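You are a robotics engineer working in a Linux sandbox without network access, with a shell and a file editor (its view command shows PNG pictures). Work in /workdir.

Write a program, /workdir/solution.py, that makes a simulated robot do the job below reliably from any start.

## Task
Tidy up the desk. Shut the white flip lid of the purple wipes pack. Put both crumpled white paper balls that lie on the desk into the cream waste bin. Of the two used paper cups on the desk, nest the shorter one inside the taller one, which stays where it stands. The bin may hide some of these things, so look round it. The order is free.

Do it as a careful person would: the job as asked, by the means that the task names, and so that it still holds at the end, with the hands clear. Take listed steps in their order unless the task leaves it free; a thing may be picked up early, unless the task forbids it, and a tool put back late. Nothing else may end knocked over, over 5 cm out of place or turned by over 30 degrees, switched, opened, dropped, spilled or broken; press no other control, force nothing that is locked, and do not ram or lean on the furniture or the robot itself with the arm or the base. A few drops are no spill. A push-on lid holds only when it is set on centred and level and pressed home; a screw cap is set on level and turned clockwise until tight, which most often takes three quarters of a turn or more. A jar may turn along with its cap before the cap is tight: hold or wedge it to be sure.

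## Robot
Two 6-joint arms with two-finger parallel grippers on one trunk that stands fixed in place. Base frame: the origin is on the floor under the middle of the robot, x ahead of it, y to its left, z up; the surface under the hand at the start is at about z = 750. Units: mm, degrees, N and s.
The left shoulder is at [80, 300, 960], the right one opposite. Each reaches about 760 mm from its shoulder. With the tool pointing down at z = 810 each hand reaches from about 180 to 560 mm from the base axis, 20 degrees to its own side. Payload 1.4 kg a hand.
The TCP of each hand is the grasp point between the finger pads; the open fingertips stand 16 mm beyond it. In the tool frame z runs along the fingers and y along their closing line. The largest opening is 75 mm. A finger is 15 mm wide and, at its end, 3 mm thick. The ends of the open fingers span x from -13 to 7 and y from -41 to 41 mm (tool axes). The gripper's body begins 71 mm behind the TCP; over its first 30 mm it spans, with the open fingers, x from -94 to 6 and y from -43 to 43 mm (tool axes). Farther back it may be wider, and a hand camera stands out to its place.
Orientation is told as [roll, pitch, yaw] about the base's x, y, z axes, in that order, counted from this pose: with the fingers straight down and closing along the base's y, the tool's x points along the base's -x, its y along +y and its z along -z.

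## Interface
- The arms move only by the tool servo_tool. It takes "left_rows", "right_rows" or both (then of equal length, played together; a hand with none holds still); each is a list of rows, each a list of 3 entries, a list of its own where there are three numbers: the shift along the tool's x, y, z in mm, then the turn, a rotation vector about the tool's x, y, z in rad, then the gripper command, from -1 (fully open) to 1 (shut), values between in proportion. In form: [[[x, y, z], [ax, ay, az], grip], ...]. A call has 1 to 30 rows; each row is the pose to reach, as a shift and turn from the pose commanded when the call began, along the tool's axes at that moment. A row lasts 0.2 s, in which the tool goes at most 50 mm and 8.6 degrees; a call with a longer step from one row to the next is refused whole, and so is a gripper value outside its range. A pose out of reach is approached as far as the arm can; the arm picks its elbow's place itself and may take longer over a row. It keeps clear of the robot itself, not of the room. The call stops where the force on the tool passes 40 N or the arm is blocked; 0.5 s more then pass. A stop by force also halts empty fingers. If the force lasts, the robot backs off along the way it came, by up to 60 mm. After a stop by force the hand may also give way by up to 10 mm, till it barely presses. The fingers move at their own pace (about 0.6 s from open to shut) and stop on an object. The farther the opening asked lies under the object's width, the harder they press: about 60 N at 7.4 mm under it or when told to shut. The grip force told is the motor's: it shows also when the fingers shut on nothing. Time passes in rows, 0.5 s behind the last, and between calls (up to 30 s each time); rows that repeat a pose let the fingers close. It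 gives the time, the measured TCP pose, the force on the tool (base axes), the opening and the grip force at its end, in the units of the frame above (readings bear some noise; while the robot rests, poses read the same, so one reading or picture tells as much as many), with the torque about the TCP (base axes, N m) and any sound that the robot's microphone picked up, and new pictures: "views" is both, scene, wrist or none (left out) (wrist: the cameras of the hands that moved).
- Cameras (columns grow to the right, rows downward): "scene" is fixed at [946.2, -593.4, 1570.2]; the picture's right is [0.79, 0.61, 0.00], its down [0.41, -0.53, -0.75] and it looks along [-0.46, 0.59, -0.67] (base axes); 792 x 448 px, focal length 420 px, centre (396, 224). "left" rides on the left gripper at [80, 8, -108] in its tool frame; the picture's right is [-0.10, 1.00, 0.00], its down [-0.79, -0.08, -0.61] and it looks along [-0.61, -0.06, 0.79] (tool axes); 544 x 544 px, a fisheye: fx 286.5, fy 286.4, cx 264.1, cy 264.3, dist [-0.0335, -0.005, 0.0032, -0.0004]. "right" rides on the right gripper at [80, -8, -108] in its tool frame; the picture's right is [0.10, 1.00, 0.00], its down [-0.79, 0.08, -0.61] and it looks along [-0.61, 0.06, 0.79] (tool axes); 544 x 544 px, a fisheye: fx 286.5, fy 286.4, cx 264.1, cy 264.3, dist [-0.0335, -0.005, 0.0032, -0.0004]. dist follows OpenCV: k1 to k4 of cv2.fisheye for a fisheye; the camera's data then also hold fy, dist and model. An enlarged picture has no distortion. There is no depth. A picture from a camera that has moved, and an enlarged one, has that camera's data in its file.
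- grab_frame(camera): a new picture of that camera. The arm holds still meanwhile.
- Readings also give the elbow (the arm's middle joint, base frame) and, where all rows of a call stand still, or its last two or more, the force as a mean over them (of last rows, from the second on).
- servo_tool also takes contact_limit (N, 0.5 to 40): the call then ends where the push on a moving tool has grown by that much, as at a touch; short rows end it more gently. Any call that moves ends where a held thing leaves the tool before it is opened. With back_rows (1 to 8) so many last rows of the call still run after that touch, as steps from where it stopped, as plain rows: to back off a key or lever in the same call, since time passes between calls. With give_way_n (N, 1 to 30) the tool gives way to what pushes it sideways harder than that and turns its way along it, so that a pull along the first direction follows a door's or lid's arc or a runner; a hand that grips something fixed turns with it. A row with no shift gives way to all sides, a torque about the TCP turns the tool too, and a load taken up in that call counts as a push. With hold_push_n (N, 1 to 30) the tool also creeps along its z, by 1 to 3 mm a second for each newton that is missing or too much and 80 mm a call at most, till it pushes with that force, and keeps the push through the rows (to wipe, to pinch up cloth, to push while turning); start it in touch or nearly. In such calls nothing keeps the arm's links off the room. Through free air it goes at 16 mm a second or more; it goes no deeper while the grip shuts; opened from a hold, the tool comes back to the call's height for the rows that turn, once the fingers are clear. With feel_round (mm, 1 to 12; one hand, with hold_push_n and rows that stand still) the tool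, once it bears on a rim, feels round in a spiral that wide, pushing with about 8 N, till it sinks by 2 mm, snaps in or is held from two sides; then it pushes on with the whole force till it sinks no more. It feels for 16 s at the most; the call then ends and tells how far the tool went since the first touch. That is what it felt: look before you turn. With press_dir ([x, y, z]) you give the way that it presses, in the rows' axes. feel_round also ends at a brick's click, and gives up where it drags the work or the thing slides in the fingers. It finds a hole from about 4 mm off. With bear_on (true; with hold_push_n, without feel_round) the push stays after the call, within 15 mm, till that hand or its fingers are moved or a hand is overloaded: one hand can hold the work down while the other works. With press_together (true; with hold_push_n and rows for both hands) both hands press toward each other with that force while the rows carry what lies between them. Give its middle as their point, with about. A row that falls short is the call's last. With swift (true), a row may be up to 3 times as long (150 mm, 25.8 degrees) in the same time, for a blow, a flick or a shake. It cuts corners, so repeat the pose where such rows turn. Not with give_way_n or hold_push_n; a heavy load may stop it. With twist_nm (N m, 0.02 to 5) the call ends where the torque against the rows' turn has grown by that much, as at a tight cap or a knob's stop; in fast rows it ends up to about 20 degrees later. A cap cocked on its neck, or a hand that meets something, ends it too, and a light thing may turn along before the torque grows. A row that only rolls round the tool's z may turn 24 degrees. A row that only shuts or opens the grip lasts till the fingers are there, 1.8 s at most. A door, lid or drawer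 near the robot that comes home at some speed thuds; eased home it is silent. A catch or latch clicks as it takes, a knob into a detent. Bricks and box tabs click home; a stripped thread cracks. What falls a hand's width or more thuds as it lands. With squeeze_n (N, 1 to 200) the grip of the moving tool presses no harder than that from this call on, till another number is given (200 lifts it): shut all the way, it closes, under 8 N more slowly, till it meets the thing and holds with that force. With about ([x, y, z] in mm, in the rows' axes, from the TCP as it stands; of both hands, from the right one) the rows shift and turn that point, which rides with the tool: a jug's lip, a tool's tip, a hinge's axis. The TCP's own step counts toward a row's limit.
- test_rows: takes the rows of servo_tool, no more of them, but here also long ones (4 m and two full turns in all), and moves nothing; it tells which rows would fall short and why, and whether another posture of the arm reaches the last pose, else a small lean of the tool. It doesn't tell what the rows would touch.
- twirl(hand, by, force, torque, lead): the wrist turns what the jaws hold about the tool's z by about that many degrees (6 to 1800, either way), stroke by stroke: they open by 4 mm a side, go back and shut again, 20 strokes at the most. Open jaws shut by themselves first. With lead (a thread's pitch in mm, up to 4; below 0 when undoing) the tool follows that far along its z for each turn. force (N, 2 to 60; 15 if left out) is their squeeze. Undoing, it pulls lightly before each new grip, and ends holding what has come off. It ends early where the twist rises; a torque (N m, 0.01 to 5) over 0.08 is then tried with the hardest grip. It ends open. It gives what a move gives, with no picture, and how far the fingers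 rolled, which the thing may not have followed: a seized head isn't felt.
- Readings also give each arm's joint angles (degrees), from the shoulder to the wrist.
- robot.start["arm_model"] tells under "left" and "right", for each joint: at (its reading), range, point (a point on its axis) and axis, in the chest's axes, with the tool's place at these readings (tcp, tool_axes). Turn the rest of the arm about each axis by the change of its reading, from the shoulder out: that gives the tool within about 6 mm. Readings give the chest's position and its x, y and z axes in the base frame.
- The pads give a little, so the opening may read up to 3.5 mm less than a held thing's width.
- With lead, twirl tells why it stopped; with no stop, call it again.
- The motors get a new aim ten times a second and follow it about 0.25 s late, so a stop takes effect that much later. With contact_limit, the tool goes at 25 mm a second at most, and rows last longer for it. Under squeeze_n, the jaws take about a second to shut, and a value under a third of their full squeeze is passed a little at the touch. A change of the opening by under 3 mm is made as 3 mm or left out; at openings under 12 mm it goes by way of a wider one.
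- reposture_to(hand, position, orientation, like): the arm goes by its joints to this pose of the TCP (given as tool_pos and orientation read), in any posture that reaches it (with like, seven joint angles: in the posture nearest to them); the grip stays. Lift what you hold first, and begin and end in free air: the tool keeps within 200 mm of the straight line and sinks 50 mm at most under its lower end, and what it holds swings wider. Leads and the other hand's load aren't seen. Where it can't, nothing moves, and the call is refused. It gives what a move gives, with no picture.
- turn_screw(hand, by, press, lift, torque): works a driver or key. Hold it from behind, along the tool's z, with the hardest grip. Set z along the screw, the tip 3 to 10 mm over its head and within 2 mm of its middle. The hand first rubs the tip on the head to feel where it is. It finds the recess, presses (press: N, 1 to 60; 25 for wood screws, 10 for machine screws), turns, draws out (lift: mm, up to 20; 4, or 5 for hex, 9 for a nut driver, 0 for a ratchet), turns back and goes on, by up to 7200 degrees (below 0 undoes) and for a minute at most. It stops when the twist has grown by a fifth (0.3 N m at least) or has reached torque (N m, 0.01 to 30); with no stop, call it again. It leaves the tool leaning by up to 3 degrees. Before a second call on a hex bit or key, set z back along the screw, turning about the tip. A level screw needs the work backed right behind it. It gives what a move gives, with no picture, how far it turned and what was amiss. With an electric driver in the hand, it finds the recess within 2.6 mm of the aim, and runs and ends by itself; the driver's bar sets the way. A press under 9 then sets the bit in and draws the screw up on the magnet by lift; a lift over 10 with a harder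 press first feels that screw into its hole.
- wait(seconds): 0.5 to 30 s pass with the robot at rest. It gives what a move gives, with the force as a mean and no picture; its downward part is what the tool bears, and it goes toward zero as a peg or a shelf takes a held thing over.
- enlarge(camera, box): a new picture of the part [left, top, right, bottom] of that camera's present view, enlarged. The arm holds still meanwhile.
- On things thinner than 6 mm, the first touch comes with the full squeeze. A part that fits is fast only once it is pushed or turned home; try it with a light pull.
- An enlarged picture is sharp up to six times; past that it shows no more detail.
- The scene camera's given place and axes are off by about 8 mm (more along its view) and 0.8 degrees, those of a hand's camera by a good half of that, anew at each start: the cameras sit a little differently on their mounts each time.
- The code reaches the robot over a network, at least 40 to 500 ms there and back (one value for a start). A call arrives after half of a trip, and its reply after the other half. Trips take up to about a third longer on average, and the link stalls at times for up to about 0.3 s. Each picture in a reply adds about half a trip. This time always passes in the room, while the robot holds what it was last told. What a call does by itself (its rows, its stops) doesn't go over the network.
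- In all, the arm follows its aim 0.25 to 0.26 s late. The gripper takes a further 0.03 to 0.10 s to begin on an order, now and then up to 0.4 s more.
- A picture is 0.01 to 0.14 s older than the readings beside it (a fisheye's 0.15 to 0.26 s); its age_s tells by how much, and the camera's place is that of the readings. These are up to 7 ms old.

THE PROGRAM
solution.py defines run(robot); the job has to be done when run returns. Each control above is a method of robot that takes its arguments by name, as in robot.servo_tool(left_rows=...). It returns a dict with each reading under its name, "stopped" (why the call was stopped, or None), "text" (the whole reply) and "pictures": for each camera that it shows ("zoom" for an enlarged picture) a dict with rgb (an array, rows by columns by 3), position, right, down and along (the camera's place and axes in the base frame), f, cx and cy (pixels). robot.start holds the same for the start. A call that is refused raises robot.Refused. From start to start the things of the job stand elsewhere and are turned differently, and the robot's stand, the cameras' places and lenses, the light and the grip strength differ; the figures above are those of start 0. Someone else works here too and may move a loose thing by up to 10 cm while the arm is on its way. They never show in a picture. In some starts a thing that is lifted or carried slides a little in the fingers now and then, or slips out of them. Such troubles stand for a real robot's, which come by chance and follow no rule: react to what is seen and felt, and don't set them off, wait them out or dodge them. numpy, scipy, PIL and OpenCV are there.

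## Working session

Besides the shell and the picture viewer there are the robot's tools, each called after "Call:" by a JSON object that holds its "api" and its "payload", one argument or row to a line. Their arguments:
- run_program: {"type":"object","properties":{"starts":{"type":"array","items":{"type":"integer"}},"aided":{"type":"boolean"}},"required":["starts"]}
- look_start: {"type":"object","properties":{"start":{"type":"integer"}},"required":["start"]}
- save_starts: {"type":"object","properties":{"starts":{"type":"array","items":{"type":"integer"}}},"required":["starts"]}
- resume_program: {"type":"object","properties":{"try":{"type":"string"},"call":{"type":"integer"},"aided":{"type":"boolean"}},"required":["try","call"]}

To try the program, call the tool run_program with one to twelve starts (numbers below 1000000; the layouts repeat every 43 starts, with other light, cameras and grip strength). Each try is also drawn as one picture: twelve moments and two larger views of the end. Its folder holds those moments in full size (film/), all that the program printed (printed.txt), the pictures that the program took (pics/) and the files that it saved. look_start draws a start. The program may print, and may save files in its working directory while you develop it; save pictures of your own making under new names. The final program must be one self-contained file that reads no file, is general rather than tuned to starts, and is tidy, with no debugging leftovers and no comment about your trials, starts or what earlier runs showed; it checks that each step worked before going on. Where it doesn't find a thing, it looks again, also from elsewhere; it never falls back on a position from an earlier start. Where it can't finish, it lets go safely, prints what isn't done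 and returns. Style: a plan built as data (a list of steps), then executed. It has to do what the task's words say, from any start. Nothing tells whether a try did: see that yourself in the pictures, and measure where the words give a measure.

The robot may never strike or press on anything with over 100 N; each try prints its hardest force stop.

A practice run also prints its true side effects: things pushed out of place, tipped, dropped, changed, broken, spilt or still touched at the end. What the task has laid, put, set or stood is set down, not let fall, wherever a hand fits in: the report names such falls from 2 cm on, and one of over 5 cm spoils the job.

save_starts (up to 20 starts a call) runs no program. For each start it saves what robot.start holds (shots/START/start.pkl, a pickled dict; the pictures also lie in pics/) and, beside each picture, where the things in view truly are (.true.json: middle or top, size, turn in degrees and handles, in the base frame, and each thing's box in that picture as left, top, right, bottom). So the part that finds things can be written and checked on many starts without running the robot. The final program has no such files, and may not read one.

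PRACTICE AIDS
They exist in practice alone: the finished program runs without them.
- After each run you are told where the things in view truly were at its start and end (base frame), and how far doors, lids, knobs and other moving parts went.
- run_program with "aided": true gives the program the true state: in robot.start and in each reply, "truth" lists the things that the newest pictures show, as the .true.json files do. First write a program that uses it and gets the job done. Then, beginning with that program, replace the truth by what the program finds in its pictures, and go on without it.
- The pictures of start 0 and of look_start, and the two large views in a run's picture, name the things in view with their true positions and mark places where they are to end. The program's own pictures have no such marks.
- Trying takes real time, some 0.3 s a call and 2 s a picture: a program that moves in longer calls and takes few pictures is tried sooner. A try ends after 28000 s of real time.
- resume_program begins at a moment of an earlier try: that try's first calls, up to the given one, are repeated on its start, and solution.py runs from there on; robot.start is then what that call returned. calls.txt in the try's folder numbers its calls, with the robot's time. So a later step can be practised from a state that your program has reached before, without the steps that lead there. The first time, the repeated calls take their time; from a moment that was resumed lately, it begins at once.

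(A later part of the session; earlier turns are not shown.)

```bash
cd /workdir; sed -n 420,900p solution.py
```

```text
        high = np.clip(corners.max(0), low + 20, self.SHAPE).astype(int)
        part = np.s_[low[0]:high[0], low[1]:high[1]]
        grain, known = self.grain_of(view, self.CORNER + low, tuple(high - low))
        better = known & (self.detail[part] < view.focal)
        self.grain[part][better] = grain[better]
        self.detail[part][better] = view.focal

    def register(self, view, doubt):
        """The shift and turn that put a hand camera right, with their covariance, or None.

        doubt is the covariance of the view's present pose."""
        size, patch, search, warp = self.WINDOW, self.PATCH, self.SEARCH, self.WARP
        look = view.axes[:, 2] - 0.5 * view.axes[:, 1]
        middle = view.position[:2] + look[:2] / max(-look[2], 0.6) * (view.position[2] - DESK)
        low = np.clip(middle - size / 2 - self.CORNER, search, np.subtract(self.SHAPE, size + search)).astype(int)
        part = np.s_[low[0] - search:low[0] + size + search, low[1] - search:low[1] + size + search]
        mapped, corner = self.grain[part], self.CORNER + low
        grain, known = self.grain_of(view, corner, (size, size))
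        cells = [(i, j) for i in range(0, size, patch) for j in range(0, size, patch)
                 if known[i:i + patch, j:j + patch].mean() > 0.25]
        if len(cells) < 5:
            return None

        def landing(change, points):
            rays, origin = (points - view.position) @ turn(change[3:]).T, view.position + change[:3]
            return origin[:2] + rays[:, :2] * (DESK - origin[2]) / rays[:, 2:]

        wide = patch + 2 * search
        matches = [np.pad(cv2.matchTemplate(mapped[i:i + wide, j:j + wide], grain[i:i + patch, j:j + patch],
                                            cv2.TM_CCORR), warp) for i, j in cells]
        centres = np.c_[corner + np.array(cells) + patch / 2, np.full(len(cells), DESK)]
        guesses = []
        count = 200 if doubt[4, 4] < 1 else 1500
        for change in np.random.default_rng(0).multivariate_normal(np.zeros(6), 1.5 * doubt, count):
            moves = landing(change, centres) - centres[:, :2]
            usual = np.median(moves, 0)
            shifts = np.clip(moves - usual, -warp, warp).round().astype(int) + warp
            total = sum(m[i:i + 2 * search + 1, j:j + 2 * search + 1] for m, (i, j) in zip(matches, shifts))
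            change[:2] += np.subtract(np.unravel_index(total.argmax(), total.shape), search) - usual
            guesses.append((total.max(), change))

        cell = np.argwhere(known[::2, ::3]) * [2, 3]
        points, values = np.c_[corner + cell, np.full(len(cell), DESK)], grain[cell[:, 0], cell[:, 1]]
        layers = np.dstack([mapped, *np.gradient(mapped), self.detail[part] > 0]).astype(np.float32)
        prior = np.linalg.inv(9 * doubt)

        def refine(change):
            for _ in range(25):
                landed = landing(change, points)
                where = (landed - corner + search).astype(np.float32)[None]
                found = cv2.remap(layers, where[..., 1], where[..., 0], cv2.INTER_LINEAR)[0]
                shared = found[:, 3] > 0.99
                if shared.sum() < 800:
                    return 0.0, change, None
                slopes = np.stack([((landing(change + nudge, points) - landed) * found[:, 1:3]).sum(1) / 1e-3
                                   for nudge in 1e-3 * np.eye(6)], 1)[shared]
                seen, expected = values[shared], found[shared, 0]
                gain = seen @ expected / (expected @ expected)
                misfit = seen - gain * expected
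                weight = gain / (8 * misfit.var())
                information = gain * weight * slopes.T @ slopes + prior
                change = change + 1.4 * np.linalg.solve(information, weight * slopes.T @ misfit - prior @ change)
            return np.corrcoef(seen, expected)[0, 1], change, np.linalg.inv(information)

        guesses.sort(key=lambda guess: -guess[0])
        likeness, change, covariance = max((refine(guess) for _, guess in guesses[:3]), key=lambda fit: fit[0])
        return (change, covariance) if likeness > 0.55 else None


# ---------------------------------------------------------------- finding things

def peaks(score, apart, count, least):
    """The cells of the highest peaks of a score map."""
    score, found = score.astype(np.float32), []
    while len(found) < count and score.max() > least:
        i, j = np.unravel_index(score.argmax(), score.shape)
        found.append(np.array([i, j]))
        cv2.circle(score, (int(j), int(i)), int(apart), least - 1.0, -1)
    return found


def work_area_cells(step):
    return tuple(((WORK_AREA[1] - WORK_AREA[0]) / step).astype(int))


def cone_edges(cone, eye):
    """What an eye (in the cone's own axes) sees of it: points, tangents, and which lie on the rim's crest."""
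    toward, away = bearing(eye), norm(eye[:2])
    taper = (cone.wall - cone.foot) / cone.height
    points, tangents = [np.zeros((0, 3))], [np.zeros((0, 3))]

    def arc(angles, radius, height):
        points.append(heading(angles) * radius + UP * height)
        tangents.append(heading(angles + 90))

    from_above = eye[2] - cone.height > 0.15 * away
    if from_above:
        arc(np.arange(0, 360, 9), cone.rim, cone.height - cone.bead / 2)
    else:
        arc(toward + span(64, 8), cone.rim + cone.bead / 3, cone.height)
    grazing = (cone.foot + taper * eye[2]) / away
    if grazing < 0.8:
        half = np.degrees(np.arccos(grazing))
        heights = np.linspace(0.08, 0.82 if from_above else 0.94, 14 if from_above else 22)[:, None] * cone.height
        for side in (-1, 1):
            outward = heading(toward + side * half)
            points.append(outward * (cone.foot + taper * heights) + UP * heights)
            tangents.append(np.tile(unit(UP + taper * outward), (len(heights), 1)))
        arc(toward + (0 if eye[2] > 0 else 180) + np.linspace(-0.75, 0.75, 14) * half, cone.foot, 0)
    points, tangents = np.concatenate(points), np.concatenate(tangents)
    return points, tangents, (np.arange(len(points)) < 40) & from_above


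def edge_strength(view, pixels, normals, crest, width):
    """How clearly the picture shows a bright line (crest) or a step of light or warmth at these pixels."""
    across = normals * np.where(crest, width, 1.3)[..., None]
    here, inner, outer = (sample(view.light, pixels + k * across) for k in (0, -1, 1))
    warmth = sample(view.colour[..., 0], pixels + across) - sample(view.colour[..., 0], pixels - across)
    line = np.minimum(here - inner, here - outer) + 0.5 * (2 * here - inner - outer)
    return np.where(crest, line, np.hypot(inner - outer, 1.5 * warmth))


def fit_vessel(view, guess, doubt, search=True):
    """Fit a vessel to its edges in the view.  Gives the vessel and the share of its edges that were found.

    doubt tells how far the guess may be off along its own x, y, z and in its lean about x, y."""
    cone, doubt = guess.cone, np.asarray(doubt, float)
    free, waist = doubt > 0, UP * cone.height / 2

    def placed(change):
        full = np.zeros(5)
        full[free] = change
        lean = guess.lean @ turn([full[3], full[4], 0])
        return Vessel(cone, guess.middle + guess.lean @ full[:3] - lean @ waist, lean, guess.oval)

    def edges(vessel):
        local, tangents, crest = cone_edges(cone, vessel.local(view.position))
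        points = vessel.place(local)
        along = unit(view.project(vessel.place(local + 0.1 * tangents)) - view.project(points))
        return local, points, along[:, ::-1] * [1, -1], crest, np.maximum(1.9 * cone.bead * view.scale(points), 1.6)

    change = np.zeros(free.sum())
    if search:
        _, points, normals, crest, width = edges(guess)
        shifts = grid(*[span(reach, max(1.5 / view.scale(guess.middle), reach / 12)) for reach in doubt[:3]])
        pixels = view.project(points + (shifts @ guess.lean.T)[:, None])
        strength = np.sqrt(edge_strength(view, pixels, normals, crest, width).clip(0, 0.5))
        change[:free[:3].sum()] = shifts[np.where(view.shows(pixels), strength, 0.3).sum(1).argmax()][free[:3]]

    for reach in (9, 6, 4, 3, 3) if free[3:].any() else (4, 3, 3):
        local, points, normals, crest, width = edges(placed(change))
        offsets = span(reach, 0.2)
        pixels = view.project(points)[:, None] + offsets[:, None] * normals[:, None]
        strength = edge_strength(view, pixels, normals[:, None], crest[:, None], width[:, None])
        best, seen = strength.argmax(1), view.shows(pixels).all(1)
        keep = seen & (strength.max(1) > 0.08) & (best > 0) & (best < len(offsets) - 1)
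        found = pixels[np.arange(len(best)), best]

        def misfit(trial):
            gaps = ((view.project(placed(trial).place(local)) - found) * normals).sum(1)
            return np.r_[gaps[keep], trial / doubt[free]]

        fit = least_squares(misfit, change, loss="cauchy", f_scale=0.7)
        change = fit.x
    slack = 0.8 + 0.3 * cone.bead * view.scale(guess.middle)
    return placed(change), (np.abs(fit.fun[:-len(change)]) < slack).sum() / max(seen.sum(), 28)


def fit_standing(view, guess, doubt):
    """Fit a vessel that stands on the desk, though the view may show everything a little too large or small."""
    rough, _ = fit_vessel(view, guess, [doubt, doubt, 0, 0, 0])
    vessel, share = fit_vessel(view, rough, [0.012 * norm(view.position - rough.foot)] * 3 + [0, 0], search=False)
    return Vessel(guess.cone, view.on_plane(view.project(vessel.foot), 0)), share


def rim_candidates(view, cone, count):
    """Standing vessels whose rim, a bright ring, seems to show in the view."""
    step = cone.bead
    margin, inner = int(cone.rim / step) + 5, work_area_cells(step)
    plane = (WORK_AREA[0] - margin * step, np.add(inner, 2 * margin), cone.height, step)
    light = view.from_above(blur(view.light, 0.4 * step * view.scale(at_height(WORK_AREA.mean(0), 0))), *plane)
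    known = view.from_above(view.usable, *plane) > 0.99
    score = np.zeros(inner, np.float32)
    for outward in heading(np.arange(0, 360, 7.5))[:, :2]:
        corners = [margin + np.round(outward * (cone.rim / step + k)).astype(int) for k in (-2.6, 0, 2.6)]
        parts = [np.s_[i:i + inner[0], j:j + inner[1]] for i, j in corners]
        inside, crest, outside = (light[part] for part in parts)
        score += np.minimum(crest - inside, crest - outside).clip(-0.04, 0.1) * (known[parts[0]] & known[parts[2]]) / 48
    return [Vessel(cone, at_height(WORK_AREA[0] + step * cell, 0)) for cell in peaks(score, cone.rim / step, count, 0.008)]


def share_inside(view, thing, wanted):
    inside = (view.outline_mask(thing.outline()) & view.usable) > 0
    return wanted[inside].mean() if inside.any() else 0.0


def find_bin(view):
    """The cream bin, or None."""
    cream = (view.colour[..., 1] > 0.025) & (view.colour[..., 0] > -0.25)
    fits = [fit_standing(view, guess, 16) for guess in rim_candidates(view, BIN, 4)]
    fits = [fit for fit in fits if fit[1] > 0.35 and share_inside(view, fit[0], cream) > 0.6]
    return max(fits, key=lambda fit: fit[1])[0] if fits else None


def foot_contrast(view, cup):
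    """How much warmer the view shows the desk just before the cup's foot than the wall just over it."""
    toward = heading(bearing(view.position - cup.foot) + span(50, 5))
    wall, desk = (view.project(cup.place(toward * (cup.cone.foot + out) + up * UP)) for out, up in ((0.5, 5), (3.5, 0)))
    step = sample(view.colour[..., 0], desk) - sample(view.colour[..., 0], wall)
    return np.mean(step.clip(-0.1, 0.25) * view.shows(wall) * view.shows(desk))


def find_cups(view, cones):
    """For each standing cup in the view, its fits as each of these cones, with their merits; the clearest comes first."""
    cups = []
    for guess in rim_candidates(view, SHORT_CUP._replace(height=np.mean([cone.height for cone in cones])), 5):
        rim = view.project(guess.foot + UP * guess.cone.height)
        fits = [fit_standing(view, Vessel(cone, at_height(view.on_plane(rim, cone.height), 0)), 7) for cone in cones]
        best, share = max(fits, key=lambda fit: fit[1])
        crest = best.place(heading(np.arange(0, 360, 9)) * best.cone.rim + UP * (best.cone.height - 1))
        pale = np.percentile(sample(view.colour[..., 2], view.project(crest)), 30) > -0.4
        if pale and share > (0.75 if view.fisheye else 0.6) and view.scale(guess.middle) > 0.7:
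            cups.append([(cup, share + 1.5 * foot_contrast(view, cup)) for cup, share in fits])
    return sorted(cups, key=lambda fits: -max(merit for _, merit in fits))


def facing(view, place, reach, layers):
    """Two axes across the line of sight at that place, and those layers of the view on a square there."""
    ray = unit(place - view.position)
    sideways = unit(np.cross(UP, ray))
    axes = np.array([sideways, np.cross(ray, sideways)])
    pixels = view.project(place + grid(span(reach, 1), span(reach, 1)) @ axes).reshape(2 * reach + 1, -1, 2)
    return axes, [sample(layer.astype(np.float32), pixels) for layer in layers]


def fit_paper(view, near):
    """The round patch of crumpled paper with the desk round it by that place, as a ball at the same distance, or None."""
    reach, half = 72, 48
    axes, (seen, white, bare, creased) = facing(view, near, reach, (view.usable, view.white, view.bare, view.creased))
    creased *= min(view.scale(near), 1.6)
    paper = seen * (white * np.minimum(creased / 0.012 - 1, 1) - bare)
    desk = np.maximum(bare, white * (creased < 0.008))  # glare turns the desk white but leaves it smooth
    radial = norm(grid(span(half, 1), span(half, 1))).reshape(2 * half + 1, -1)
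    fits = []
    for radius in range(20, 39):
        kernel = 1.0 * (radial < radius) * (radial > radius - 12) - (radial >= radius) * (radial < radius + 7)
        score = cv2.matchTemplate(paper, kernel.astype(np.float32), cv2.TM_CCORR) / radius
        fits.append((score.max(), radius, np.unravel_index(score.argmax(), score.shape)))
    _, radius, (i, j) = max(fits)
    part = np.s_[i:i + len(radial), j:j + len(radial)]
    inside = (radial < radius - 3) & (seen[part] > 0.99)
    around = (radial > radius + 3) & (radial < radius + 10) & (seen[part] > 0.99)
    if inside.sum() < 0.4 * (radial < radius - 3).sum() or around.sum() < 400:
        return None
    smooth_share = 50 if bare[part][around].mean() > 0.8 else 25  # a ball has a flat side, but so have the things next to it
    crumpled = np.percentile(creased[part][inside], smooth_share) > 0.022
    pale = white[part][inside].mean() > (0.7 if view.fisheye else 0.85)  # a hand's camera looks at the shaded side
    if not (crumpled and pale and desk[part][around].mean() > 0.55):
        return None
    return Ball(near + (np.array([i, j]) + half - reach) @ axes, radius)


def find_balls(view):
    """Crumpled white balls: round patches of paper colour, full of creases that run every way."""
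    step, height = 2.0, 20.0
    creases = np.minimum(view.creased, 0.03) * view.white * view.usable
    score = blur(view.from_above(creases, WORK_AREA[0], work_area_cells(step), height, step), 6)
    fits = [fit_paper(view, at_height(WORK_AREA[0] + step * cell, height)) for cell in peaks(score, 20, 14, 0.005)]
    balls = []
    for patch in filter(None, fits):
        middle = view.on_plane(view.project(patch.middle), BALL_HEIGHT * max(patch.radius, BALL_RADIUS))
        radius = patch.radius * norm(middle - view.position) / norm(patch.middle - view.position)
        if radius > 23 and view.scale(middle) > 0.65 and all(other.gap(middle) > 0 for other in balls):
            balls.append(Ball(middle, max(radius, BALL_RADIUS)))
    return balls


def sight_ball(view, ball):
    """A known ball as a hand's camera shows it from near by; None where it is no longer there."""
    reach, half, ray = 84, 50, unit(ball.middle - view.position)
    axes, (seen, white, bare, creased) = facing(view, ball.middle, reach, (view.usable, view.white, view.bare, view.creased))
    paper = np.maximum(np.minimum(creased / 0.025, 1), 0.8 * white) - bare * (creased < 0.02) - 0.55
    oval = 5 + ball.radius * np.array([1, np.hypot(ray[2], 0.75 * norm(ray[:2]))])
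    radial = norm(grid(span(half, 1), span(half, 1)) / oval).reshape(2 * half + 1, -1)
    kernel = 1.0 * (radial < 1) - (radial >= 1) * (radial < 1.22)
    score = cv2.matchTemplate(seen * paper, kernel.astype(np.float32), cv2.TM_CCORR)
    i, j = np.unravel_index(blur(score, 3).argmax(), score.shape)
    inside = np.pad(radial < 0.8, [(i, len(score) - 1 - i), (j, len(score) - 1 - j)]) & (seen > 0.99)
    if inside.sum() < 700 or white[inside].mean() < 0.2 or np.percentile(creased[inside], 65) < 0.02:
        return None
    aside, along = np.array([i, j]) + half - reach + [0, 3]  # its own shadow adds to the creases at its foot
    level = axes[1] * [1, 1, 0]
    return Ball(ball.middle + aside * axes[0] + 1.2 * along * level / (level @ level + 0.2), ball.radius)


def best_pack(pack, rate, *stages):
    """Shift and turn the pack to the place that rates best.  Each stage is a reach, a step and the turns to try."""
    for reach, step, turns in stages:
        shifts = grid(span(reach, step), span(reach, step), [0])
        scores = np.array([rate(Pack(pack.foot, pack.yaw + yaw), shifts) for yaw in turns])
        i, j = np.unravel_index(scores.argmax(), scores.shape)
        pack = Pack(pack.foot + shifts[j], pack.yaw + turns[i])
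    return pack, scores.max()


def find_pack(views):
    """The purple pack, or None.  The larger purple end hints at how it lies; the open lid makes that certain."""
    step = 4.0
    purple = sum(view.from_above(view.purple & view.usable, WORK_AREA[0], work_area_cells(step), 35, step) for view in views)
    found = peaks(blur(purple, 9), 25, 1, 0.04)
    if not found:
        return None

    def body(pack, shifts):
        return sum(body_evidence(view, pack, shifts) for view in views)

    def whole(pack, shifts):
        return body(pack, shifts) + sum(lid_evidence(view, pack, shifts) for view in views)

    guess, quarter = Pack(at_height(WORK_AREA[0] + step * found[0], 0), 0.0), np.r_[0:45:11.25, 180:225:11.25]
    roughs = [best_pack(guess, body, (110, 10, yaw + quarter), (12, 2, span(12, 2))) for yaw in (0, 45, 90, 135)]
    roughs.sort(key=lambda fit: -fit[1])
    for rough in (pack for pack, score in roughs if score > 0.2):
        pack, _ = best_pack(rough, whole, (14, 2, np.r_[span(9, 3), span(9, 3) + 180]), (2, 0.5, span(3, 1)))
        evidence = max(lid_evidence(view, pack, np.zeros((1, 3)))[0] for view in views)
        if evidence > 0.33:
            return pack
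    rough, score = roughs[0]
    return Pack(rough.foot, rough.yaw, certain=False) if score > 0.3 else None


def body_evidence(view, pack, shifts):
    """For each shift of the pack, how much the view speaks for its body: white, purple at one end, desk round it."""
    skin = pack.skin()
    ray = unit(pack.middle - view.position)
    hull = skin[cv2.convexHull(view.project(skin).astype(np.float32), returnPoints=False)[:, 0]]
    closed = np.r_[hull, hull[:1]]
    length = np.r_[0, np.cumsum(norm(np.diff(closed, axis=0)))]
    edge = np.stack([np.interp(np.linspace(0, length[-1], 48, endpoint=False), length, closed[:, k]) for k in range(3)], 1)
    outward = unit(np.cross(np.roll(edge, -1, 0) - np.roll(edge, 1, 0), ray))
    end = pack.place(grid([66, 78], span(30, 15), [50]))

    def mean(layer, points):
        return sample(layer, view.project(points + shifts[:, None]), order=0).mean(1)

    wrapper, usable = view.white & ~view.bare, view.usable > 0
    inside = usable * (0.6 * wrapper - 0.2 - view.bare)
    outside = usable * (0.4 * view.bare - 0.3 * wrapper - 0.7 * view.purple)
    return (mean(inside, np.r_[edge - 5 * outward, skin[::12]]) + mean(outside, edge + 7 * outward)
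            + mean(usable * (0.3 * view.purple - 0.2), end))


def sight_pack(view, pack):
    """A known pack as a hand's camera shows it, best by its open lid; None where it is no longer there."""
    by_lid, lid = best_pack(pack, partial(lid_evidence, view), (12, 1.5, span(6, 2)), (1.5, 0.5, span(2, 1)))
    by_body, body = best_pack(pack, partial(body_evidence, view), (30, 3, span(6, 3)))
    if lid > 0.3:
        return by_lid
    return Pack((pack.foot + by_body.foot) / 2, pack.yaw) if body > 0.15 and norm(by_body.foot - pack.foot) < 22 else None


def lid_evidence(view, pack, shifts):
    """For each shift of the pack, how much the view speaks for its open lid: a clear edge round a paper-white face."""
    edge, face = pack.lid(), np.r_[pack.lid(-5)[::2], pack.lid(-12)[::2]]
    pixels = view.project(edge)
    along = unit(np.roll(pixels, 1, 0) - np.roll(pixels, -1, 0))
    pixels, face = view.project(edge + shifts[:, None]), view.project(face + shifts[:, None])
    slopes = np.stack([sample(slope, pixels) for slope in view.slopes], -1)
    across, lengthwise = np.abs((slopes * along[:, ::-1] * [1, -1]).sum(-1)), np.abs((slopes * along).sum(-1))
    clear = np.sqrt(((across - 1.5 * lengthwise) / 0.04).clip(0, 1))
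    return ((clear - 0.4) * view.shows(pixels)).mean(1) - (view.shows(face) & ~sample(view.white, face, order=0)).mean(1)


# ---------------------------------------------------------------- the arms

Posture = namedtuple("Posture", "elbow crook knuckle motor wrist tcp axes")
SHOULDER, UPPER_ARM, FOREARM, WRIST_LINK, STRAIGHT = 20.0, 264.0, 252.2, 74.0, 13.75
TCP_TO_WRIST = np.array([-44.1, 0.0, -166.2])
JOINT_RANGE = np.array([[-90, -70, 25, -84, -84, -113], [90, 110, 165, 84, 84, 113]])
JOINT_STOPS = np.array([[-95, -75, 18, -87, -87, -116], [95, 115, 170, 87, 87, 116]])
JOINT_LEVER = np.array([11.0, 11.0, 8.0, 4.0, 3.0, 2.0])
JOINT_FRICTION = np.array([0.2, 0.85, 0.32, 0.22, 0.23, 0.2])
JOINT_SAG = np.array([0.0, 0.0, 0.17, 0.0, 0.0, 0.0])
REACH, OPEN = 770.0, 75.0
FINGERTIP = np.array([1.5, 0.0, 14.0])

# The edge of an open finger as its hand's camera sees it, in the tool frame.
FINGER_EDGE = np.array([[-42.6, 39.0, -28.1], [-16.2, 37.2, 1.2], [-4.0, 37.4, 15.1], [7.3, 37.5, 14.4], [6.6, 40.0, 12.2],
                        [6.4, 42.6, -1.7], [6.7, 44.4, -12.7], [6.9, 53.0, -33.7], [7.2, 59.1, -49.0]])
# Spheres (x, y, z, radius) that cover a finger, with y counted from its pad, and the gripper's body.
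FINGER_SPHERES = np.array([
    [4, 1.5, 12, 3], [-2, 1.5, 12, 3], [3, 2.5, 0, 4], [-12, 2.5, 0, 4], [1, 4, -14, 6], [-13, 4, -14, 6], [-24, 4, -14, 6],
    [-2, 8, -33, 9], [-20, 8, -33, 9], [-38, 8, -33, 9], [-5, 11, -52, 12], [-28, 11, -52, 12], [-55, 11, -52, 12],
    [-6, 13, -70, 13], [-31, 13, -70, 13], [-56, 13, -70, 13], [-82, 13, -70, 13]])
BODY_SPHERES = np.r_[grid([-10, -44, -78], [-30, 0, 30], [-88], [17]),
                     [[-44, 0, -120, 33], [-85, 0, -120, 22], [-44, 0, -166, 40]]]


def forward(joints):
    """The posture for joint angles, counted from the foot of the arm's first axis."""
    swing, lift, bend, pitch, sway, spin = np.moveaxis(joints, -1, 0)
    plane = rot(2, swing)
    elbow = SHOULDER * plane[..., 0] + UPPER_ARM * (plane @ rot(1, lift))[..., 2]
    knuckle = elbow + FOREARM * (plane @ rot(1, lift + bend - STRAIGHT))[..., 2]
    crook = knuckle - 245 * (plane @ rot(1, lift + bend))[..., 2]
    link = plane @ rot(1, lift + bend + pitch)
    wrist = knuckle + WRIST_LINK * link[..., 2]
    axes = link @ rot(0, -sway) @ rot(2, spin)
    return Posture(elbow, crook, knuckle, wrist - 80 * link[..., 0], wrist, wrist - apply(axes, TCP_TO_WRIST), axes)


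def inverse(tcp, axes):
    """The elbow-up joint angles for a tool pose; out of reach, the arm is all but stretched toward it."""
    wrist = tcp + apply(axes, TCP_TO_WRIST)
    swing = bearing(wrist)
    local = rot(2, -swing) @ axes
    sway = np.degrees(np.arcsin(local[..., 1, 2].clip(-1, 1)))
    slope = np.arctan2(local[..., 0, 2], local[..., 2, 2]) % (2 * np.pi)
    spin = bearing((rot(0, sway) @ rot(1, -np.degrees(slope)) @ local)[..., 0])
    out = norm(wrist[..., :2]) - SHOULDER - WRIST_LINK * np.sin(slope)
    up = wrist[..., 2] - WRIST_LINK * np.cos(slope)
    bend = np.arccos(np.clip((out ** 2 + up ** 2 - UPPER_ARM ** 2 - FOREARM ** 2) / (2 * UPPER_ARM * FOREARM), -1, 0.983))
    lift = np.arctan2(out, up) - np.arctan2(FOREARM * np.sin(bend), UPPER_ARM + FOREARM * np.cos(bend))
    lift, bend = np.degrees(lift), np.degrees(bend) + STRAIGHT
    return np.stack([swing, lift, bend, np.degrees(slope) - lift - bend, sway, spin], -1)


def camera_mount(picture, tool):
    """Where a hand's camera sits on the tool, set right by the edges of the open fingers in its picture."""
    view = View(picture)
    place, axes = (view.position - tool.tcp) @ tool.axes, tool.axes.T @ view.axes
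    light = blur(np.sqrt(view.rgb.mean(2, dtype=np.float32)), 0.8)
    counts = [14, 8, 3, 1, 5, 5, 8, 8]
    steps = np.repeat(np.diff(FINGER_EDGE, axis=0), counts, axis=0)
    shares = np.concatenate([(np.arange(count) + 0.5) / count for count in counts])[:, None]
    points = np.repeat(FINGER_EDGE[:-1], counts, axis=0) + shares * steps
    points, steps = np.r_[points, points * [1, -1, 1]], np.r_[steps, steps * [-1, 1, -1]]

    def pixels(shift, tilt=np.zeros(3)):
        return view.pixels((points - place - shift) @ axes @ turn(tilt))

    normals = unit(pixels(-0.01 * steps) - pixels(0))[:, ::-1] * [1, -1]

    def step_of_light(at, width):
        return sample(light, at + width * normals) - sample(light, at - width * normals)

    shifts = grid(span(13, 1), span(13, 1), span(16, 2))
    scores = [step_of_light(pixels(some[:, None]), 2).clip(-1, 2).sum(1) for some in np.array_split(shifts, 10)]
    change = np.r_[shifts[np.concatenate(scores).argmax()], 0, 0, 0]
    for _ in range(3):
        across = pixels(change[:3], change[3:]) + span(3, 0.1)[:, None, None] * normals
        contrast = step_of_light(across, 1)
        edge, clear = across[contrast.argmax(0), np.arange(len(points))], contrast.max(0) > 0.6
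        change = least_squares(lambda trial: np.r_[2 * ((pixels(trial[:3], trial[3:]) - edge) * normals).sum(1)[clear],
                                                   trial / [4, 4, 5, 0.45, 0.45, 0.45]], change, loss="soft_l1").x
    return place + change[:3], axes @ turn(change[3:])


class Arm:
    """One arm: where it truly is for given joint readings, and how to get it there against friction.

    Its errors are six joint offsets, the sag of three joints, and the shift, turn and scale (per
    cent) of the desk frame.  A Kalman filter learns them from the hand's camera.  The readings are
    calibrated so that the offsets do not move the TCP in the posture in which the arm begins."""

    USUAL_ERROR = np.array([0, -0.3, 0, 0, 0, 0, 0.3, 0.4, 0.4, 0, 0, 0, 0, 0])
    ERROR_SPREAD = np.array([0.8, 1.2, 1.8, 3, 2, 3.3, 0.5, 0.5, 0.7, 12, 12, 4, 1, 1.5])
    UNMODELLED = np.diag([1.0, 1.0, 1.0, 0.2, 0.2, 0.2]) ** 2
    PIVOT = np.array([550.0, 0.0, DESK])

    def __init__(self, robot, side):
        self.robot, self.side = robot, side
        self.outward = 1 if side == "left" else -1
        self.base = np.array(robot.start["chest position"]) + [60, 300 * self.outward, 0]
        self.error, self.doubt = self.USUAL_ERROR.copy(), np.diag(self.ERROR_SPREAD ** 2)
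        self.opening, self.held = OPEN, None
        self._read(robot.start)
        self.home, self.aim, self.way = self.joints, None, np.zeros(6)
        tool, picture = forward(self.joints), robot.start["pictures"][side]
        self.mount = camera_mount(picture, tool._replace(tcp=tool.tcp + self.base))
        self.wood = np.zeros(3, np.float32)
```

```bash
cd /workdir; sed -n 900,1380p solution.py
```

```text
        self.wood = np.zeros(3, np.float32)
        self.wood = self.view(picture).wood_colour()

    def _read(self, reply):
        signs = [-self.outward, 1, 1, 1, self.outward, -self.outward]
        self.readings = list(reply[self.side + "_joint angles"])
        self.joints = (np.delete(self.readings, 2) - [0, 0, 0, 0, 90, 0]) * signs
        self.width = reply[self.side + "_gripper_width"]

    @staticmethod
    def _levers(joints):
        """How hard the hand's weight pulls on the second, third and fourth joint; about 1 at full stretch."""
        plain = forward(joints)
        hand = norm((plain.wrist + plain.tcp)[..., :2]) / 2
        return np.stack([hand / 550, (hand - norm(plain.elbow[..., :2])) / 350,
                         (hand - norm(plain.knuckle[..., :2])) / 150], -1)

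    def _offsets(self, joints, error):
        return error[:6] + (self._levers(joints) * error[6:9]) @ np.eye(6)[1:4]

    def _calibration(self, error):
        return forward(self.home).tcp - forward(self.home + self._offsets(self.home, error)).tcp

    def posture(self, joints=None, error=None):
        joints = self.joints if joints is None else joints
        error = self.error if error is None else error
        *places, axes = forward(joints + self._offsets(joints, error))
        places = np.array(places) + self._calibration(error)
        places[:2] = forward(inverse(places[-1], axes))[:2]
        frame = rot(2, error[12])
        places = self.PIVOT + error[9:12] + (1 + error[13] / 100) * (places + self.base - self.PIVOT) @ frame.T
        return Posture(*places, frame @ axes)

    def solve(self, tcp, axes):
        """The joint readings that put the tool there, and how many degrees the joints then have to spare."""
        frame = rot(2, -self.error[12])
        tcp = apply(frame, tcp - self.PIVOT - self.error[9:12]) / (1 + self.error[13] / 100) + self.PIVOT - self.base
        true = inverse(tcp, frame @ axes)
        plain = inverse(forward(true).tcp - self._calibration(self.error), frame @ axes)
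        each = np.array([true, plain, plain - self._offsets(plain, self.error)])
        return each[-1], np.minimum(each - JOINT_RANGE[0], JOINT_RANGE[1] - each).min((0, -1))

    @property
    def load(self):
        """What the hand holds (held, in the tool frame), in the desk frame."""
        tool = self.posture()
        return self.held and self.held.moved(tool.tcp, tool.axes)

    @load.setter
    def load(self, thing):
        tool = self.posture()
        self.held = thing and thing.moved(-tool.tcp @ tool.axes, tool.axes.T)

    def hand_spheres(self, opening):
        finger = FINGER_SPHERES + [0, opening / 2, 0, 0]
        stalk = np.linspace([20, 0, -120, 7], [*(self.mount[0] + [-10, 0, -8]), 7], 4)
        camera = [[*(self.mount[0] + [4, 0, -5]), 16]]
        return np.r_[finger, finger * [1, -1, 1, 1], BODY_SPHERES, stalk, camera]

    def spheres(self, joints, tool_spheres):
        """Centres and radii of spheres that cover the given ones on the tool, the wrist and the forearm."""
        posture = self.posture(joints)
        hand = posture.tcp[..., None, :] + tool_spheres[:, :3] @ np.swapaxes(posture.axes, -1, -2)
        links = [*np.linspace(posture.motor, posture.wrist, 3)[:2], (posture.knuckle + posture.wrist) / 2,
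                 *np.linspace(posture.knuckle, posture.crook, 8), posture.elbow]
        return (np.concatenate([hand, np.stack(links, -2)], -2),
                np.r_[tool_spheres[:, 3], 42, 36, 40, 43, 38, 34, 32, 32, 32, 34, 40, 45])

    def camera(self, joints=None, error=None):
        error = self.error if error is None else error
        tool = self.posture(joints, error)
        return tool.tcp + (1 + error[13] / 100) * apply(tool.axes, self.mount[0]), tool.axes @ self.mount[1]

    def view(self, picture=None):
        """What the hand's camera shows, less the hand itself."""
        picture = picture or self.robot.grab_frame(camera=self.side)["pictures"][self.side]
        view = View(picture, *self.mount)
        finger = np.r_[FINGER_EDGE, [[-80, 37.5, -66], [7, 64, -66]]] - [0, (OPEN - self.width) / 2, 0]
        body = grid([-94, -40, 6], span(54, 18), [-70, -90, -130])
        hand = sum(view.outline_mask(part) for part in (finger, finger * [1, -1, 1], body))
        view.usable[cv2.dilate(hand, disc(3)) > 0] = 0
        view.position, view.axes = self.camera()
        view.wood = self.wood
        return view

    def learn(self, view, desk_map, joints=None):
        """Correct the arm's errors by a view that its camera took at these joint readings."""
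        view.position, view.axes = self.camera(joints)
        nudged = [self.camera(joints, self.error + nudge) for nudge in 0.01 * np.eye(len(self.error))]
        slopes = np.array([np.r_[place - view.position, turn_of(axes @ view.axes.T)] for place, axes in nudged]).T / 0.01
        expected = slopes @ self.doubt @ slopes.T + self.UNMODELLED
        found = desk_map.register(view, expected + self.UNMODELLED)
        if found is None:
            return False
        change, covariance = found
        weight = np.linalg.inv(expected + covariance)
        if change @ weight @ change > 40:
            self.doubt = self.doubt + np.diag(self.ERROR_SPREAD ** 2) / 25
            return False
        gain = self.doubt @ slopes.T @ weight
        self.error = self.error + gain @ change
        self.doubt = self.doubt - gain @ slopes @ self.doubt + np.diag(self.ERROR_SPREAD ** 2) / 2500
        view.position, view.axes = self.camera(joints)
        return True

    def _anchor(self):
        """Command the pose that the arm is in, so that its aim is known from here on."""
        self.aim, self.way = self.joints, np.zeros(6)
        tool = forward(self.joints)
        angles = Rotation.from_matrix(tool.axes @ attitude(0, 0).T).as_euler("xyz", degrees=True)
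        try:
            self._read(self.robot.reposture_to(hand=self.side, position=(tool.tcp + self.base).tolist(),
                                               orientation=angles.tolist(), like=self.readings))
        except self.robot.Refused:
            pass

    def _servo(self, steps, **options):
        rows = [[shift.tolist(), spin.tolist(), 1 - 2 * self.opening / OPEN] for shift, spin in steps]
        reply = self.robot.servo_tool(**{self.side + "_rows": rows}, **options)
        self._read(reply)
        if reply["stopped"]:
            self.aim = None
        return reply

    def grip(self, opening, rows=3, **options):
        self.opening = float(np.clip(opening, 0, OPEN))
        return self._servo(np.zeros((rows, 2, 3)), **options)

    def play(self, path, pace=20.0, trim=False, **options):
        """Go through the joint readings of path, by pace millimetres a row, aiming past them by the friction.

        With trim, a joint that goes on the same way as before is just aimed farther by what it lacks."""
        if self.aim is None:
            self._anchor()
        at, aims = self.joints, [self.aim]
        for joints in path:
            moves, way = np.abs(joints - at) > 0.09, np.sign(joints - at)
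            friction = JOINT_FRICTION * [1, self._levers(joints)[0], 1, 1, 1, 1]
            aim = np.where(trim & (way == self.way), aims[-1] + joints - at, joints - JOINT_SAG + way * friction)
            self.way, at = np.where(moves, way, self.way), np.where(moves, joints, at)
            aims.extend(np.linspace(aims[-1], np.where(moves, aim, aims[-1]), 41)[1:])
        self.aim, tool = aims[-1], forward(np.array(aims))
        turns = norm(turn_of(tool.axes[1:] @ np.swapaxes(tool.axes[:-1], 1, 2)))
        length = np.r_[0, np.cumsum(np.maximum(norm(np.diff(tool.tcp, axis=0)), 5 * turns) + 1e-6)]
        count = int(np.clip(np.ceil(length[-1] / pace), 1, 29))
        rows = np.searchsorted(length, length[-1] * np.r_[1:count + 1, count] / count - 1e-9)
        shifts, spins = (tool.tcp[rows] - tool.tcp[0]) @ tool.axes[0], turn_of(tool.axes[0].T @ tool.axes[rows])
        return self._servo(zip(shifts, np.radians(spins)), **options)

    def line(self, tcp, axes=None):
        """Joint readings along the straight line from where the tool is to that pose."""
        now = self.posture()
        spin = np.zeros(3) if axes is None else turn_of(axes @ now.axes.T)
        shares = np.linspace(0, 1, 2 + int(max(norm(tcp - now.tcp), 4 * norm(spin)) / 10))[1:, None]
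        joints, _ = self.solve(now.tcp + shares * (tcp - now.tcp), turn(shares * spin) @ now.axes)
        return joints.clip(*JOINT_STOPS)

    def move(self, path, pace=20.0, within=4.0):
        """Play a path and make up for what the arm lags at its end."""
        for attempt in range(3):
            stopped = self.play(path, pace, trim=attempt > 0)["stopped"]
            lag = norm(self.posture(path[-1]).tcp - self.posture().tcp)
            if stopped or lag > max(30, within):
                self.aim = None
                raise Failed(f"the {self.side} arm was held up: {stopped or 'it lags behind'}")
            if lag < within:
                return
            path, pace = path[-1:], min(pace, 8.0)


# ---------------------------------------------------------------- keeping clear

class Room:
    """What one arm has to keep clear of, with its fingers so far open and with what it holds."""

    SIDES = (-610.0, 505.0)
    TRUNK_EDGE, TRUNK_ROUNDING = np.array([80.0, 0.0, 940.0]), 75.0  # the robot's own body lies behind and under this edge
    RANDOM = np.random.default_rng(1)

    def __init__(self, arm, things, opening=None):
        self.arm, self.things, self.margin = arm, things, 20.0
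        self.tool = arm.hand_spheres(arm.width if opening is None else opening)
        if arm.held:
            self.tool = np.r_[self.tool, arm.held.spheres()]

    def clearance(self, joints, desk_weight=1.0):
        centres, radii = self.arm.spheres(joints, self.tool)
        trunk = norm((centres - self.arm.error[9:12] - self.TRUNK_EDGE)[..., ::2].clip(0)) - self.TRUNK_ROUNDING
        gaps = np.minimum(trunk, np.minimum(centres[..., 1] - self.SIDES[0], self.SIDES[1] - centres[..., 1]))
        for thing in self.things:
            gaps = np.minimum(gaps, thing.gap(centres))
        return np.minimum(gaps - radii, desk_weight * (centres[..., 2] - radii - DESK)).min(-1)

    def rate(self, axes, *places):
        """For each tool attitude, the least room at the given TCP places; -inf where one is out of reach.

        The desk's height is well known, so room over it counts double.  A joint near its end has little room."""
        solved = [self.arm.solve(np.broadcast_to(place, (len(axes), 3)), axes) for place in places]
        spare = np.min([spare for _, spare in solved], 0)
        rating = np.where(spare > 0, 4 + 2 * spare, -np.inf)
        for joints, _ in solved:
            for part in np.array_split(np.flatnonzero(rating > 0), len(axes) // 2000 + 1):
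                rating[part] = np.minimum(rating[part], self.clearance(joints[part], 2.0))
        return rating

    def _waypoints(self, ends):
        """Postures a step back or up from either end, and free ones that mix the two ends, with some scatter."""
        count, random, tool = 2000, self.RANDOM, self.arm.posture(ends)
        across, high, turned = random.uniform(-0.6, 1.6, (3, count, 1)).clip(0, 1)
        scatter = random.uniform(0, 1, (count, 1)) * random.normal([-60, 0, 70, 0, 0], [110, 110, 110, 30, 25], (count, 5))
        tcp = tool.tcp[0] + np.c_[across, across, high] * (tool.tcp[1] - tool.tcp[0]) + scatter[:, :3]
        axes = turn(turned * turn_of(tool.axes[1] @ tool.axes[0].T)) @ tool.axes[0]
        pitch = 0 if isinstance(self.arm.held, Vessel) else scatter[:, 4]
        joints, spare = self.arm.solve(tcp, rot(2, scatter[:, 3]) @ axes @ rot(1, pitch))
        joints, along = joints[spare > 0], tool.axes[..., 2]
        steps, spare = self.arm.solve(tool.tcp + 60 * np.array([-along, -heading(bearing(along)), [UP, UP]]), tool.axes)
        return np.r_[steps[spare > 0], joints[self.clearance(joints) > self.margin][:200]]

    def route(self, tcp, axes):
        """Joint readings to go through to that pose, or None.  Near either end the margin may be less."""
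        goal, spare = self.arm.solve(tcp, axes)
        if spare <= 0:
            return None
        ends = np.array([self.arm.joints, goal])
        at_ends, end_places = self.clearance(ends), self.arm.posture(ends)

        def free(first, last, count):
            joints = np.linspace(first, last, count)
            places = self.arm.posture(joints[..., None, :])
            away = np.maximum(norm(places.tcp - end_places.tcp), norm(places.wrist - end_places.wrist))
            return (self.clearance(joints) > np.minimum((at_ends + 0.1 * away).min(-1) - 2, self.margin)).all(0)

        def wholly_free(first, last):
            return free(first, last, 3 + int(np.abs(last - first) @ JOINT_LEVER / 10))

        if wholly_free(*ends):
            return ends[1:]
        nodes = np.r_[ends, self._waypoints(ends)]
        costs = norm((nodes[:, None] - nodes) * JOINT_LEVER) + 60
        for end in (0, 1):
            blocked = ~free(ends[end], nodes, 10)
            costs[end, blocked] = costs[blocked, end] = np.inf
        for _ in range(600):
            _, previous = dijkstra(costs, indices=1, return_predecessors=True)
            if previous[0] < 0:
                break
            chain = [0]
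            while chain[-1] != 1:
                chain.append(previous[chain[-1]])
            legs = sorted(zip(chain, chain[1:]), key=lambda leg: min(leg) < 2)
            blocked = next((leg for leg in legs if not wholly_free(*nodes[list(leg)])), None)
            if not blocked:
                return nodes[chain[1:]]
            costs[blocked] = costs[blocked[::-1]] = np.inf
        return None

    def go(self, tcp, axes, within=4.0):
        """Take the tool to that pose; a held cup stays upright."""
        for self.margin in (20.0, 8.0):
            route = self.route(tcp, axes)
            if route is not None:
                break
        else:
            raise Failed(f"there is no free way for the {self.arm.side} arm")
        for joints in route[:-1]:
            self.arm.move([joints], within=7.0)
        self.arm.move(route[-1:], within=within)


# ---------------------------------------------------------------- knowing the desk

# Where a hand goes to look round: x, y to its own side, height, yaw to its own side, tilt.
LOOKOUTS = [(450, 380, 190, -25, 25), (560, 360, 190, -35, 30), (330, 340, 180, -10, 10), (330, 240, 190, -30, 10),
            (560, 330, 180, 10, 45), (640, 250, 200, -40, 50), (270, 130, 200, -35, 10), (400, 400, 220, 10, 20)]


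class Desk:
    """The robot, and what it knows of the things on the desk."""

    def __init__(self, robot):
        self.arms = [Arm(robot, side) for side in ("left", "right")]
        self.scene, self.map = SceneCamera(robot), DeskMap()
        self.unlearnt = [(arm, arm.view(robot.start["pictures"][arm.side]), arm.joints) for arm in self.arms]
        self.overview = self.bin = self.short = self.tall = self.pack = None
        self.balls, self.binned, self.tried = [], 0, []
        self.let_in = self.nested = self.clicked = self.shoved = self.surveyed = False
        self.searches_left = 4

    def things(self, *but):
        return [thing for thing in (self.bin, self.short, self.tall, self.pack, *self.balls) if thing and thing not in but]

    def missing(self):
        found = {"the bin": self.bin, "the short cup": self.short or self.nested, "the tall cup": self.tall,
                 "the wipes pack": self.pack and self.pack.certain, "a paper ball": len(self.balls) + self.binned >= 2}
        return [name for name, thing in found.items() if not thing]

    def room(self, arm, *but, opening=None, unknown=False):
        """The room that an arm has among the things, but for those given and the one that it holds."""
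        but += tuple(self.tried[-1:] if arm.held else [])
        other = next(one for one in self.arms if one is not arm).posture()
        extra = [Ball((other.tcp + other.wrist) / 2, 150.0)] + [Level(130.0)] * unknown
        return Room(arm, self.things(*but) + extra, opening)

    def look(self, arm):
        """A view of that hand's camera, by which the arm also learns where it is."""
        view = arm.view()
        arm.learn(view, self.map)
        return view

    def park(self, arm):
        """Draw the arm back to its own side, out of the scene camera's way."""
        if arm.opening < OPEN and self.room(arm, opening=OPEN).clearance(arm.joints) > 5:
            arm.grip(OPEN)
        place, axes = np.array([235.0, 375 * arm.outward, DESK + 200]), attitude(20 * arm.outward, 5)
        if norm(arm.posture().tcp - place) < 40:
            return
        if not self.bin:
            arm.move(arm.line(place, axes), within=10)
        else:
            self.room(arm).go(place, axes, within=10)

    def take_in(self, view):
        """Add what the view shows of the things that are still missing."""
        self.bin = self.bin or find_bin(view)
        view = view.without([thing for thing in [self.bin] if thing and view.fisheye])
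        if self.let_in and not self.nested:
            self.find_stack(view)
        if not (self.nested or self.tall and self.short):
            self.sort_cups(find_cups(view, [SHORT_CUP, TALL_CUP]))
        views = [self.overview, view] if view.fisheye else [view]
        if not (self.pack and self.pack.certain):
            self.pack = find_pack([one.without(self.things(self.pack)) for one in views]) or self.pack
        for ball in find_balls(view.without(self.things())):
            in_reach = any(norm((ball.middle - arm.base)[:2]) < REACH for arm in self.arms)
            if in_reach and len(self.balls) + self.binned * view.fisheye < 2:
                self.balls.append(ball)
        self.binned = min(self.binned, 2 - len(self.balls))

    def find_stack(self, view):
        for fits in find_cups(view, [SHORT_CUP, TALL_CUP, *STACKS]):
            cup, merit = max(fits, key=lambda fit: fit[1])
            if cup.cone in STACKS and merit > fits[1][1] + 0.1 and not self.nested:
                self.tall, self.short, self.nested = cup, None, True

    def sort_cups(self, cups):
        """Tell the short cup from the tall one among fits of both kinds."""
        known = [cup for cup in (self.short, self.tall) if cup]
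        cups = [fits for fits in cups if all(norm(fits[0][0].foot - cup.foot) > 50 for cup in known)][:2 - len(known)]
        for (short, as_short), (tall, as_tall) in sorted(cups, key=lambda fits: -abs(fits[0][1] - fits[1][1])):
            if not self.short and (self.tall or as_short > as_tall):
                self.short = short
            elif not self.tall:
                self.tall = tall

    def survey(self):
        """Find the things anew with the scene camera, and look round with the hands for those that it does not show."""
        for arm in self.arms:
            self.park(arm)
        self.overview = None
        last = copy(self)
        self.overview = self.scene.view(grid(*WORK_AREA.T, [DESK, DESK + 120]), 1.4)
        self.bin, self.short, self.balls = None, None, []
        self.tall = self.tall if self.nested else None
        self.pack = self.pack if self.clicked else None
        self.take_in(self.overview)
        self.recall(last)
        if self.unlearnt:
            self.map.add(self.overview)
        for arm, view, joints in self.unlearnt:
            if arm.learn(view, self.map, joints):
                self.take_in(view)
        least_looks, self.unlearnt = len(self.unlearnt), []
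        if not self.bin:
            raise Failed("the bin is not to be seen")
        self.searches_left -= bool(self.missing())
        for arm in self.arms:
            self.look_round(arm, least_looks)
        self.surveyed = True

    def recall(self, last):
        """Keep the things that the scene camera does not show where they were, unless a hand has gone for them."""
        untried = last.things(*self.tried)
        for name in ("bin", "short", "tall", "pack"):
            if not getattr(self, name) and getattr(last, name) in untried:
                setattr(self, name, getattr(last, name))
        if last.pack and not last.pack.lid_open and not self.pack.certain and norm(self.pack.foot - last.pack.foot) < 20:
            self.pack = last.pack
        hidden = [old for old in last.balls if old in untried and all(new.gap(old.middle) > 110 for new in self.balls)]
        self.balls += hidden[:2 - self.binned - len(self.balls)]

    def find_again(self, arm, vessel):
        """A standing vessel near its last place, as the scene camera or the hand's camera shows it."""
        around = np.concatenate([vessel.outline() + shift for shift in grid([-110, 110], [-110, 110], [0])])
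        for view in filter(None, [self.scene.view(around, 1.4), arm.view()]):
            view = view.without([arm.load] if arm.load else [])
            guesses = [vessel] + [guess for guess in rim_candidates(view, vessel.cone, 5) if norm(guess.foot - vessel.foot) < 140]
            found, share = max((fit_standing(view, guess, 16) for guess in guesses), key=lambda fit: fit[1])
            if share > (0.4 if vessel.cone is BIN else 0.65):
                return found
        raise Failed("the bin or the tall cup is no longer to be seen")

    def look_round(self, arm, least):
        for x, y, height, yaw, tilt in LOOKOUTS:
            if least <= 0 and (self.searches_left < 0 or not self.missing()):
                break
            room = self.room(arm, unknown=bool(self.missing()))
            place, axes = np.array([x, y * arm.outward, DESK + height]), attitude(yaw * arm.outward, tilt)
            if room.rate(axes[None], place)[0] > 25 and room.route(place, axes) is not None:
                room.go(place, axes, within=10)
                view = arm.view()
                if arm.learn(view, self.map):
                    least -= 1
                    if self.missing():
                        self.take_in(view)
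        self.park(arm)


# ---------------------------------------------------------------- binning the balls

Grip = namedtuple("Grip", "score room arm thing axes depth")
Stroke = namedtuple("Stroke", "score room arm thing axes places")
BALL_SQUEEZE = 9.0
RUN_UP = 62.0
STROKE, STROKE_LIFT = 70.0, 32.0
AMPLE_ROOM = 12


def comfort(room):
    """What so much room is worth: the first millimetres count most."""
    return np.interp(room, [-1000, 13, 25], [-1000, 13, 17])


def best_grip(grips, least_room, what):
    grips = [grip for grip in grips if grip.room >= least_room]
    if not grips:
        raise Failed(f"there is too little room at {what}")
    return max(grips, key=lambda grip: grip.score)


def ball_grip(ball, axes, depth):
    """The TCP that puts the pads that far past the ball's middle."""
    return ball.middle + 5 * UP + depth * axes[..., 2]


def ball_grips(desk, arm, ball, shift=0.0):
    """Grips on the ball, or on it as it would lie after a shift."""
    yaw, tilt, roll = grid(span(90, 9), np.arange(5, 75, 4), span(60, 15)).T
    axes = attitude(yaw, tilt, roll)
    for depth in (0, -7, -14):
        grip = ball_grip(ball, axes, depth) + shift
        rating = desk.room(arm, ball, opening=OPEN).rate(axes, grip, grip - RUN_UP * axes[..., 2])
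        awry = 0.03 * np.abs(yaw - bearing(ball.middle - arm.base)) + 0.06 * tilt + 12 * np.abs(axes[:, 2, 1])
        score = comfort(rating) + 0.5 * depth - awry - 10 * sum(norm(old.middle - ball.middle) < 50 for old in desk.tried)
        best = score.argmax()
        yield Grip(score[best], rating[best], arm, ball, axes[best], depth)


def approach_ball(desk, grip, least_room):
    """Bring the hand before the ball.  Gives a grip that suits the ball as it shows from there."""
    arm = grip.arm
    arm.grip(OPEN)
    for _ in range(4):
        desk.room(arm).go(ball_grip(grip.thing, grip.axes, grip.depth - RUN_UP), grip.axes)
        view = desk.look(arm)
        ball = sight_ball(view, grip.thing)
        if not ball:
            break
        desk.balls[desk.balls.index(grip.thing)] = ball
        places = [ball_grip(ball, grip.axes, grip.depth - short) for short in (RUN_UP - 15, 0)]
        room = desk.room(arm, ball).rate(grip.axes[None], *places)[0]
        if room > min(grip.room - 6, 4) and norm(ball.middle - grip.thing.middle) < 15:
            return grip._replace(thing=ball)
        grip = best_grip(ball_grips(desk, arm, ball), min(least_room, 6), "a paper ball")
    desk.tried.append(grip.thing)
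    raise Failed("a paper ball is not where it was")


def pick_ball(grip):
    arm, axes, ball = grip.arm, grip.axes, grip.thing
    for short in (RUN_UP - 15, 0):
        arm.move(arm.line(ball_grip(ball, axes, grip.depth - short), axes), pace=9, within=2.5)
```

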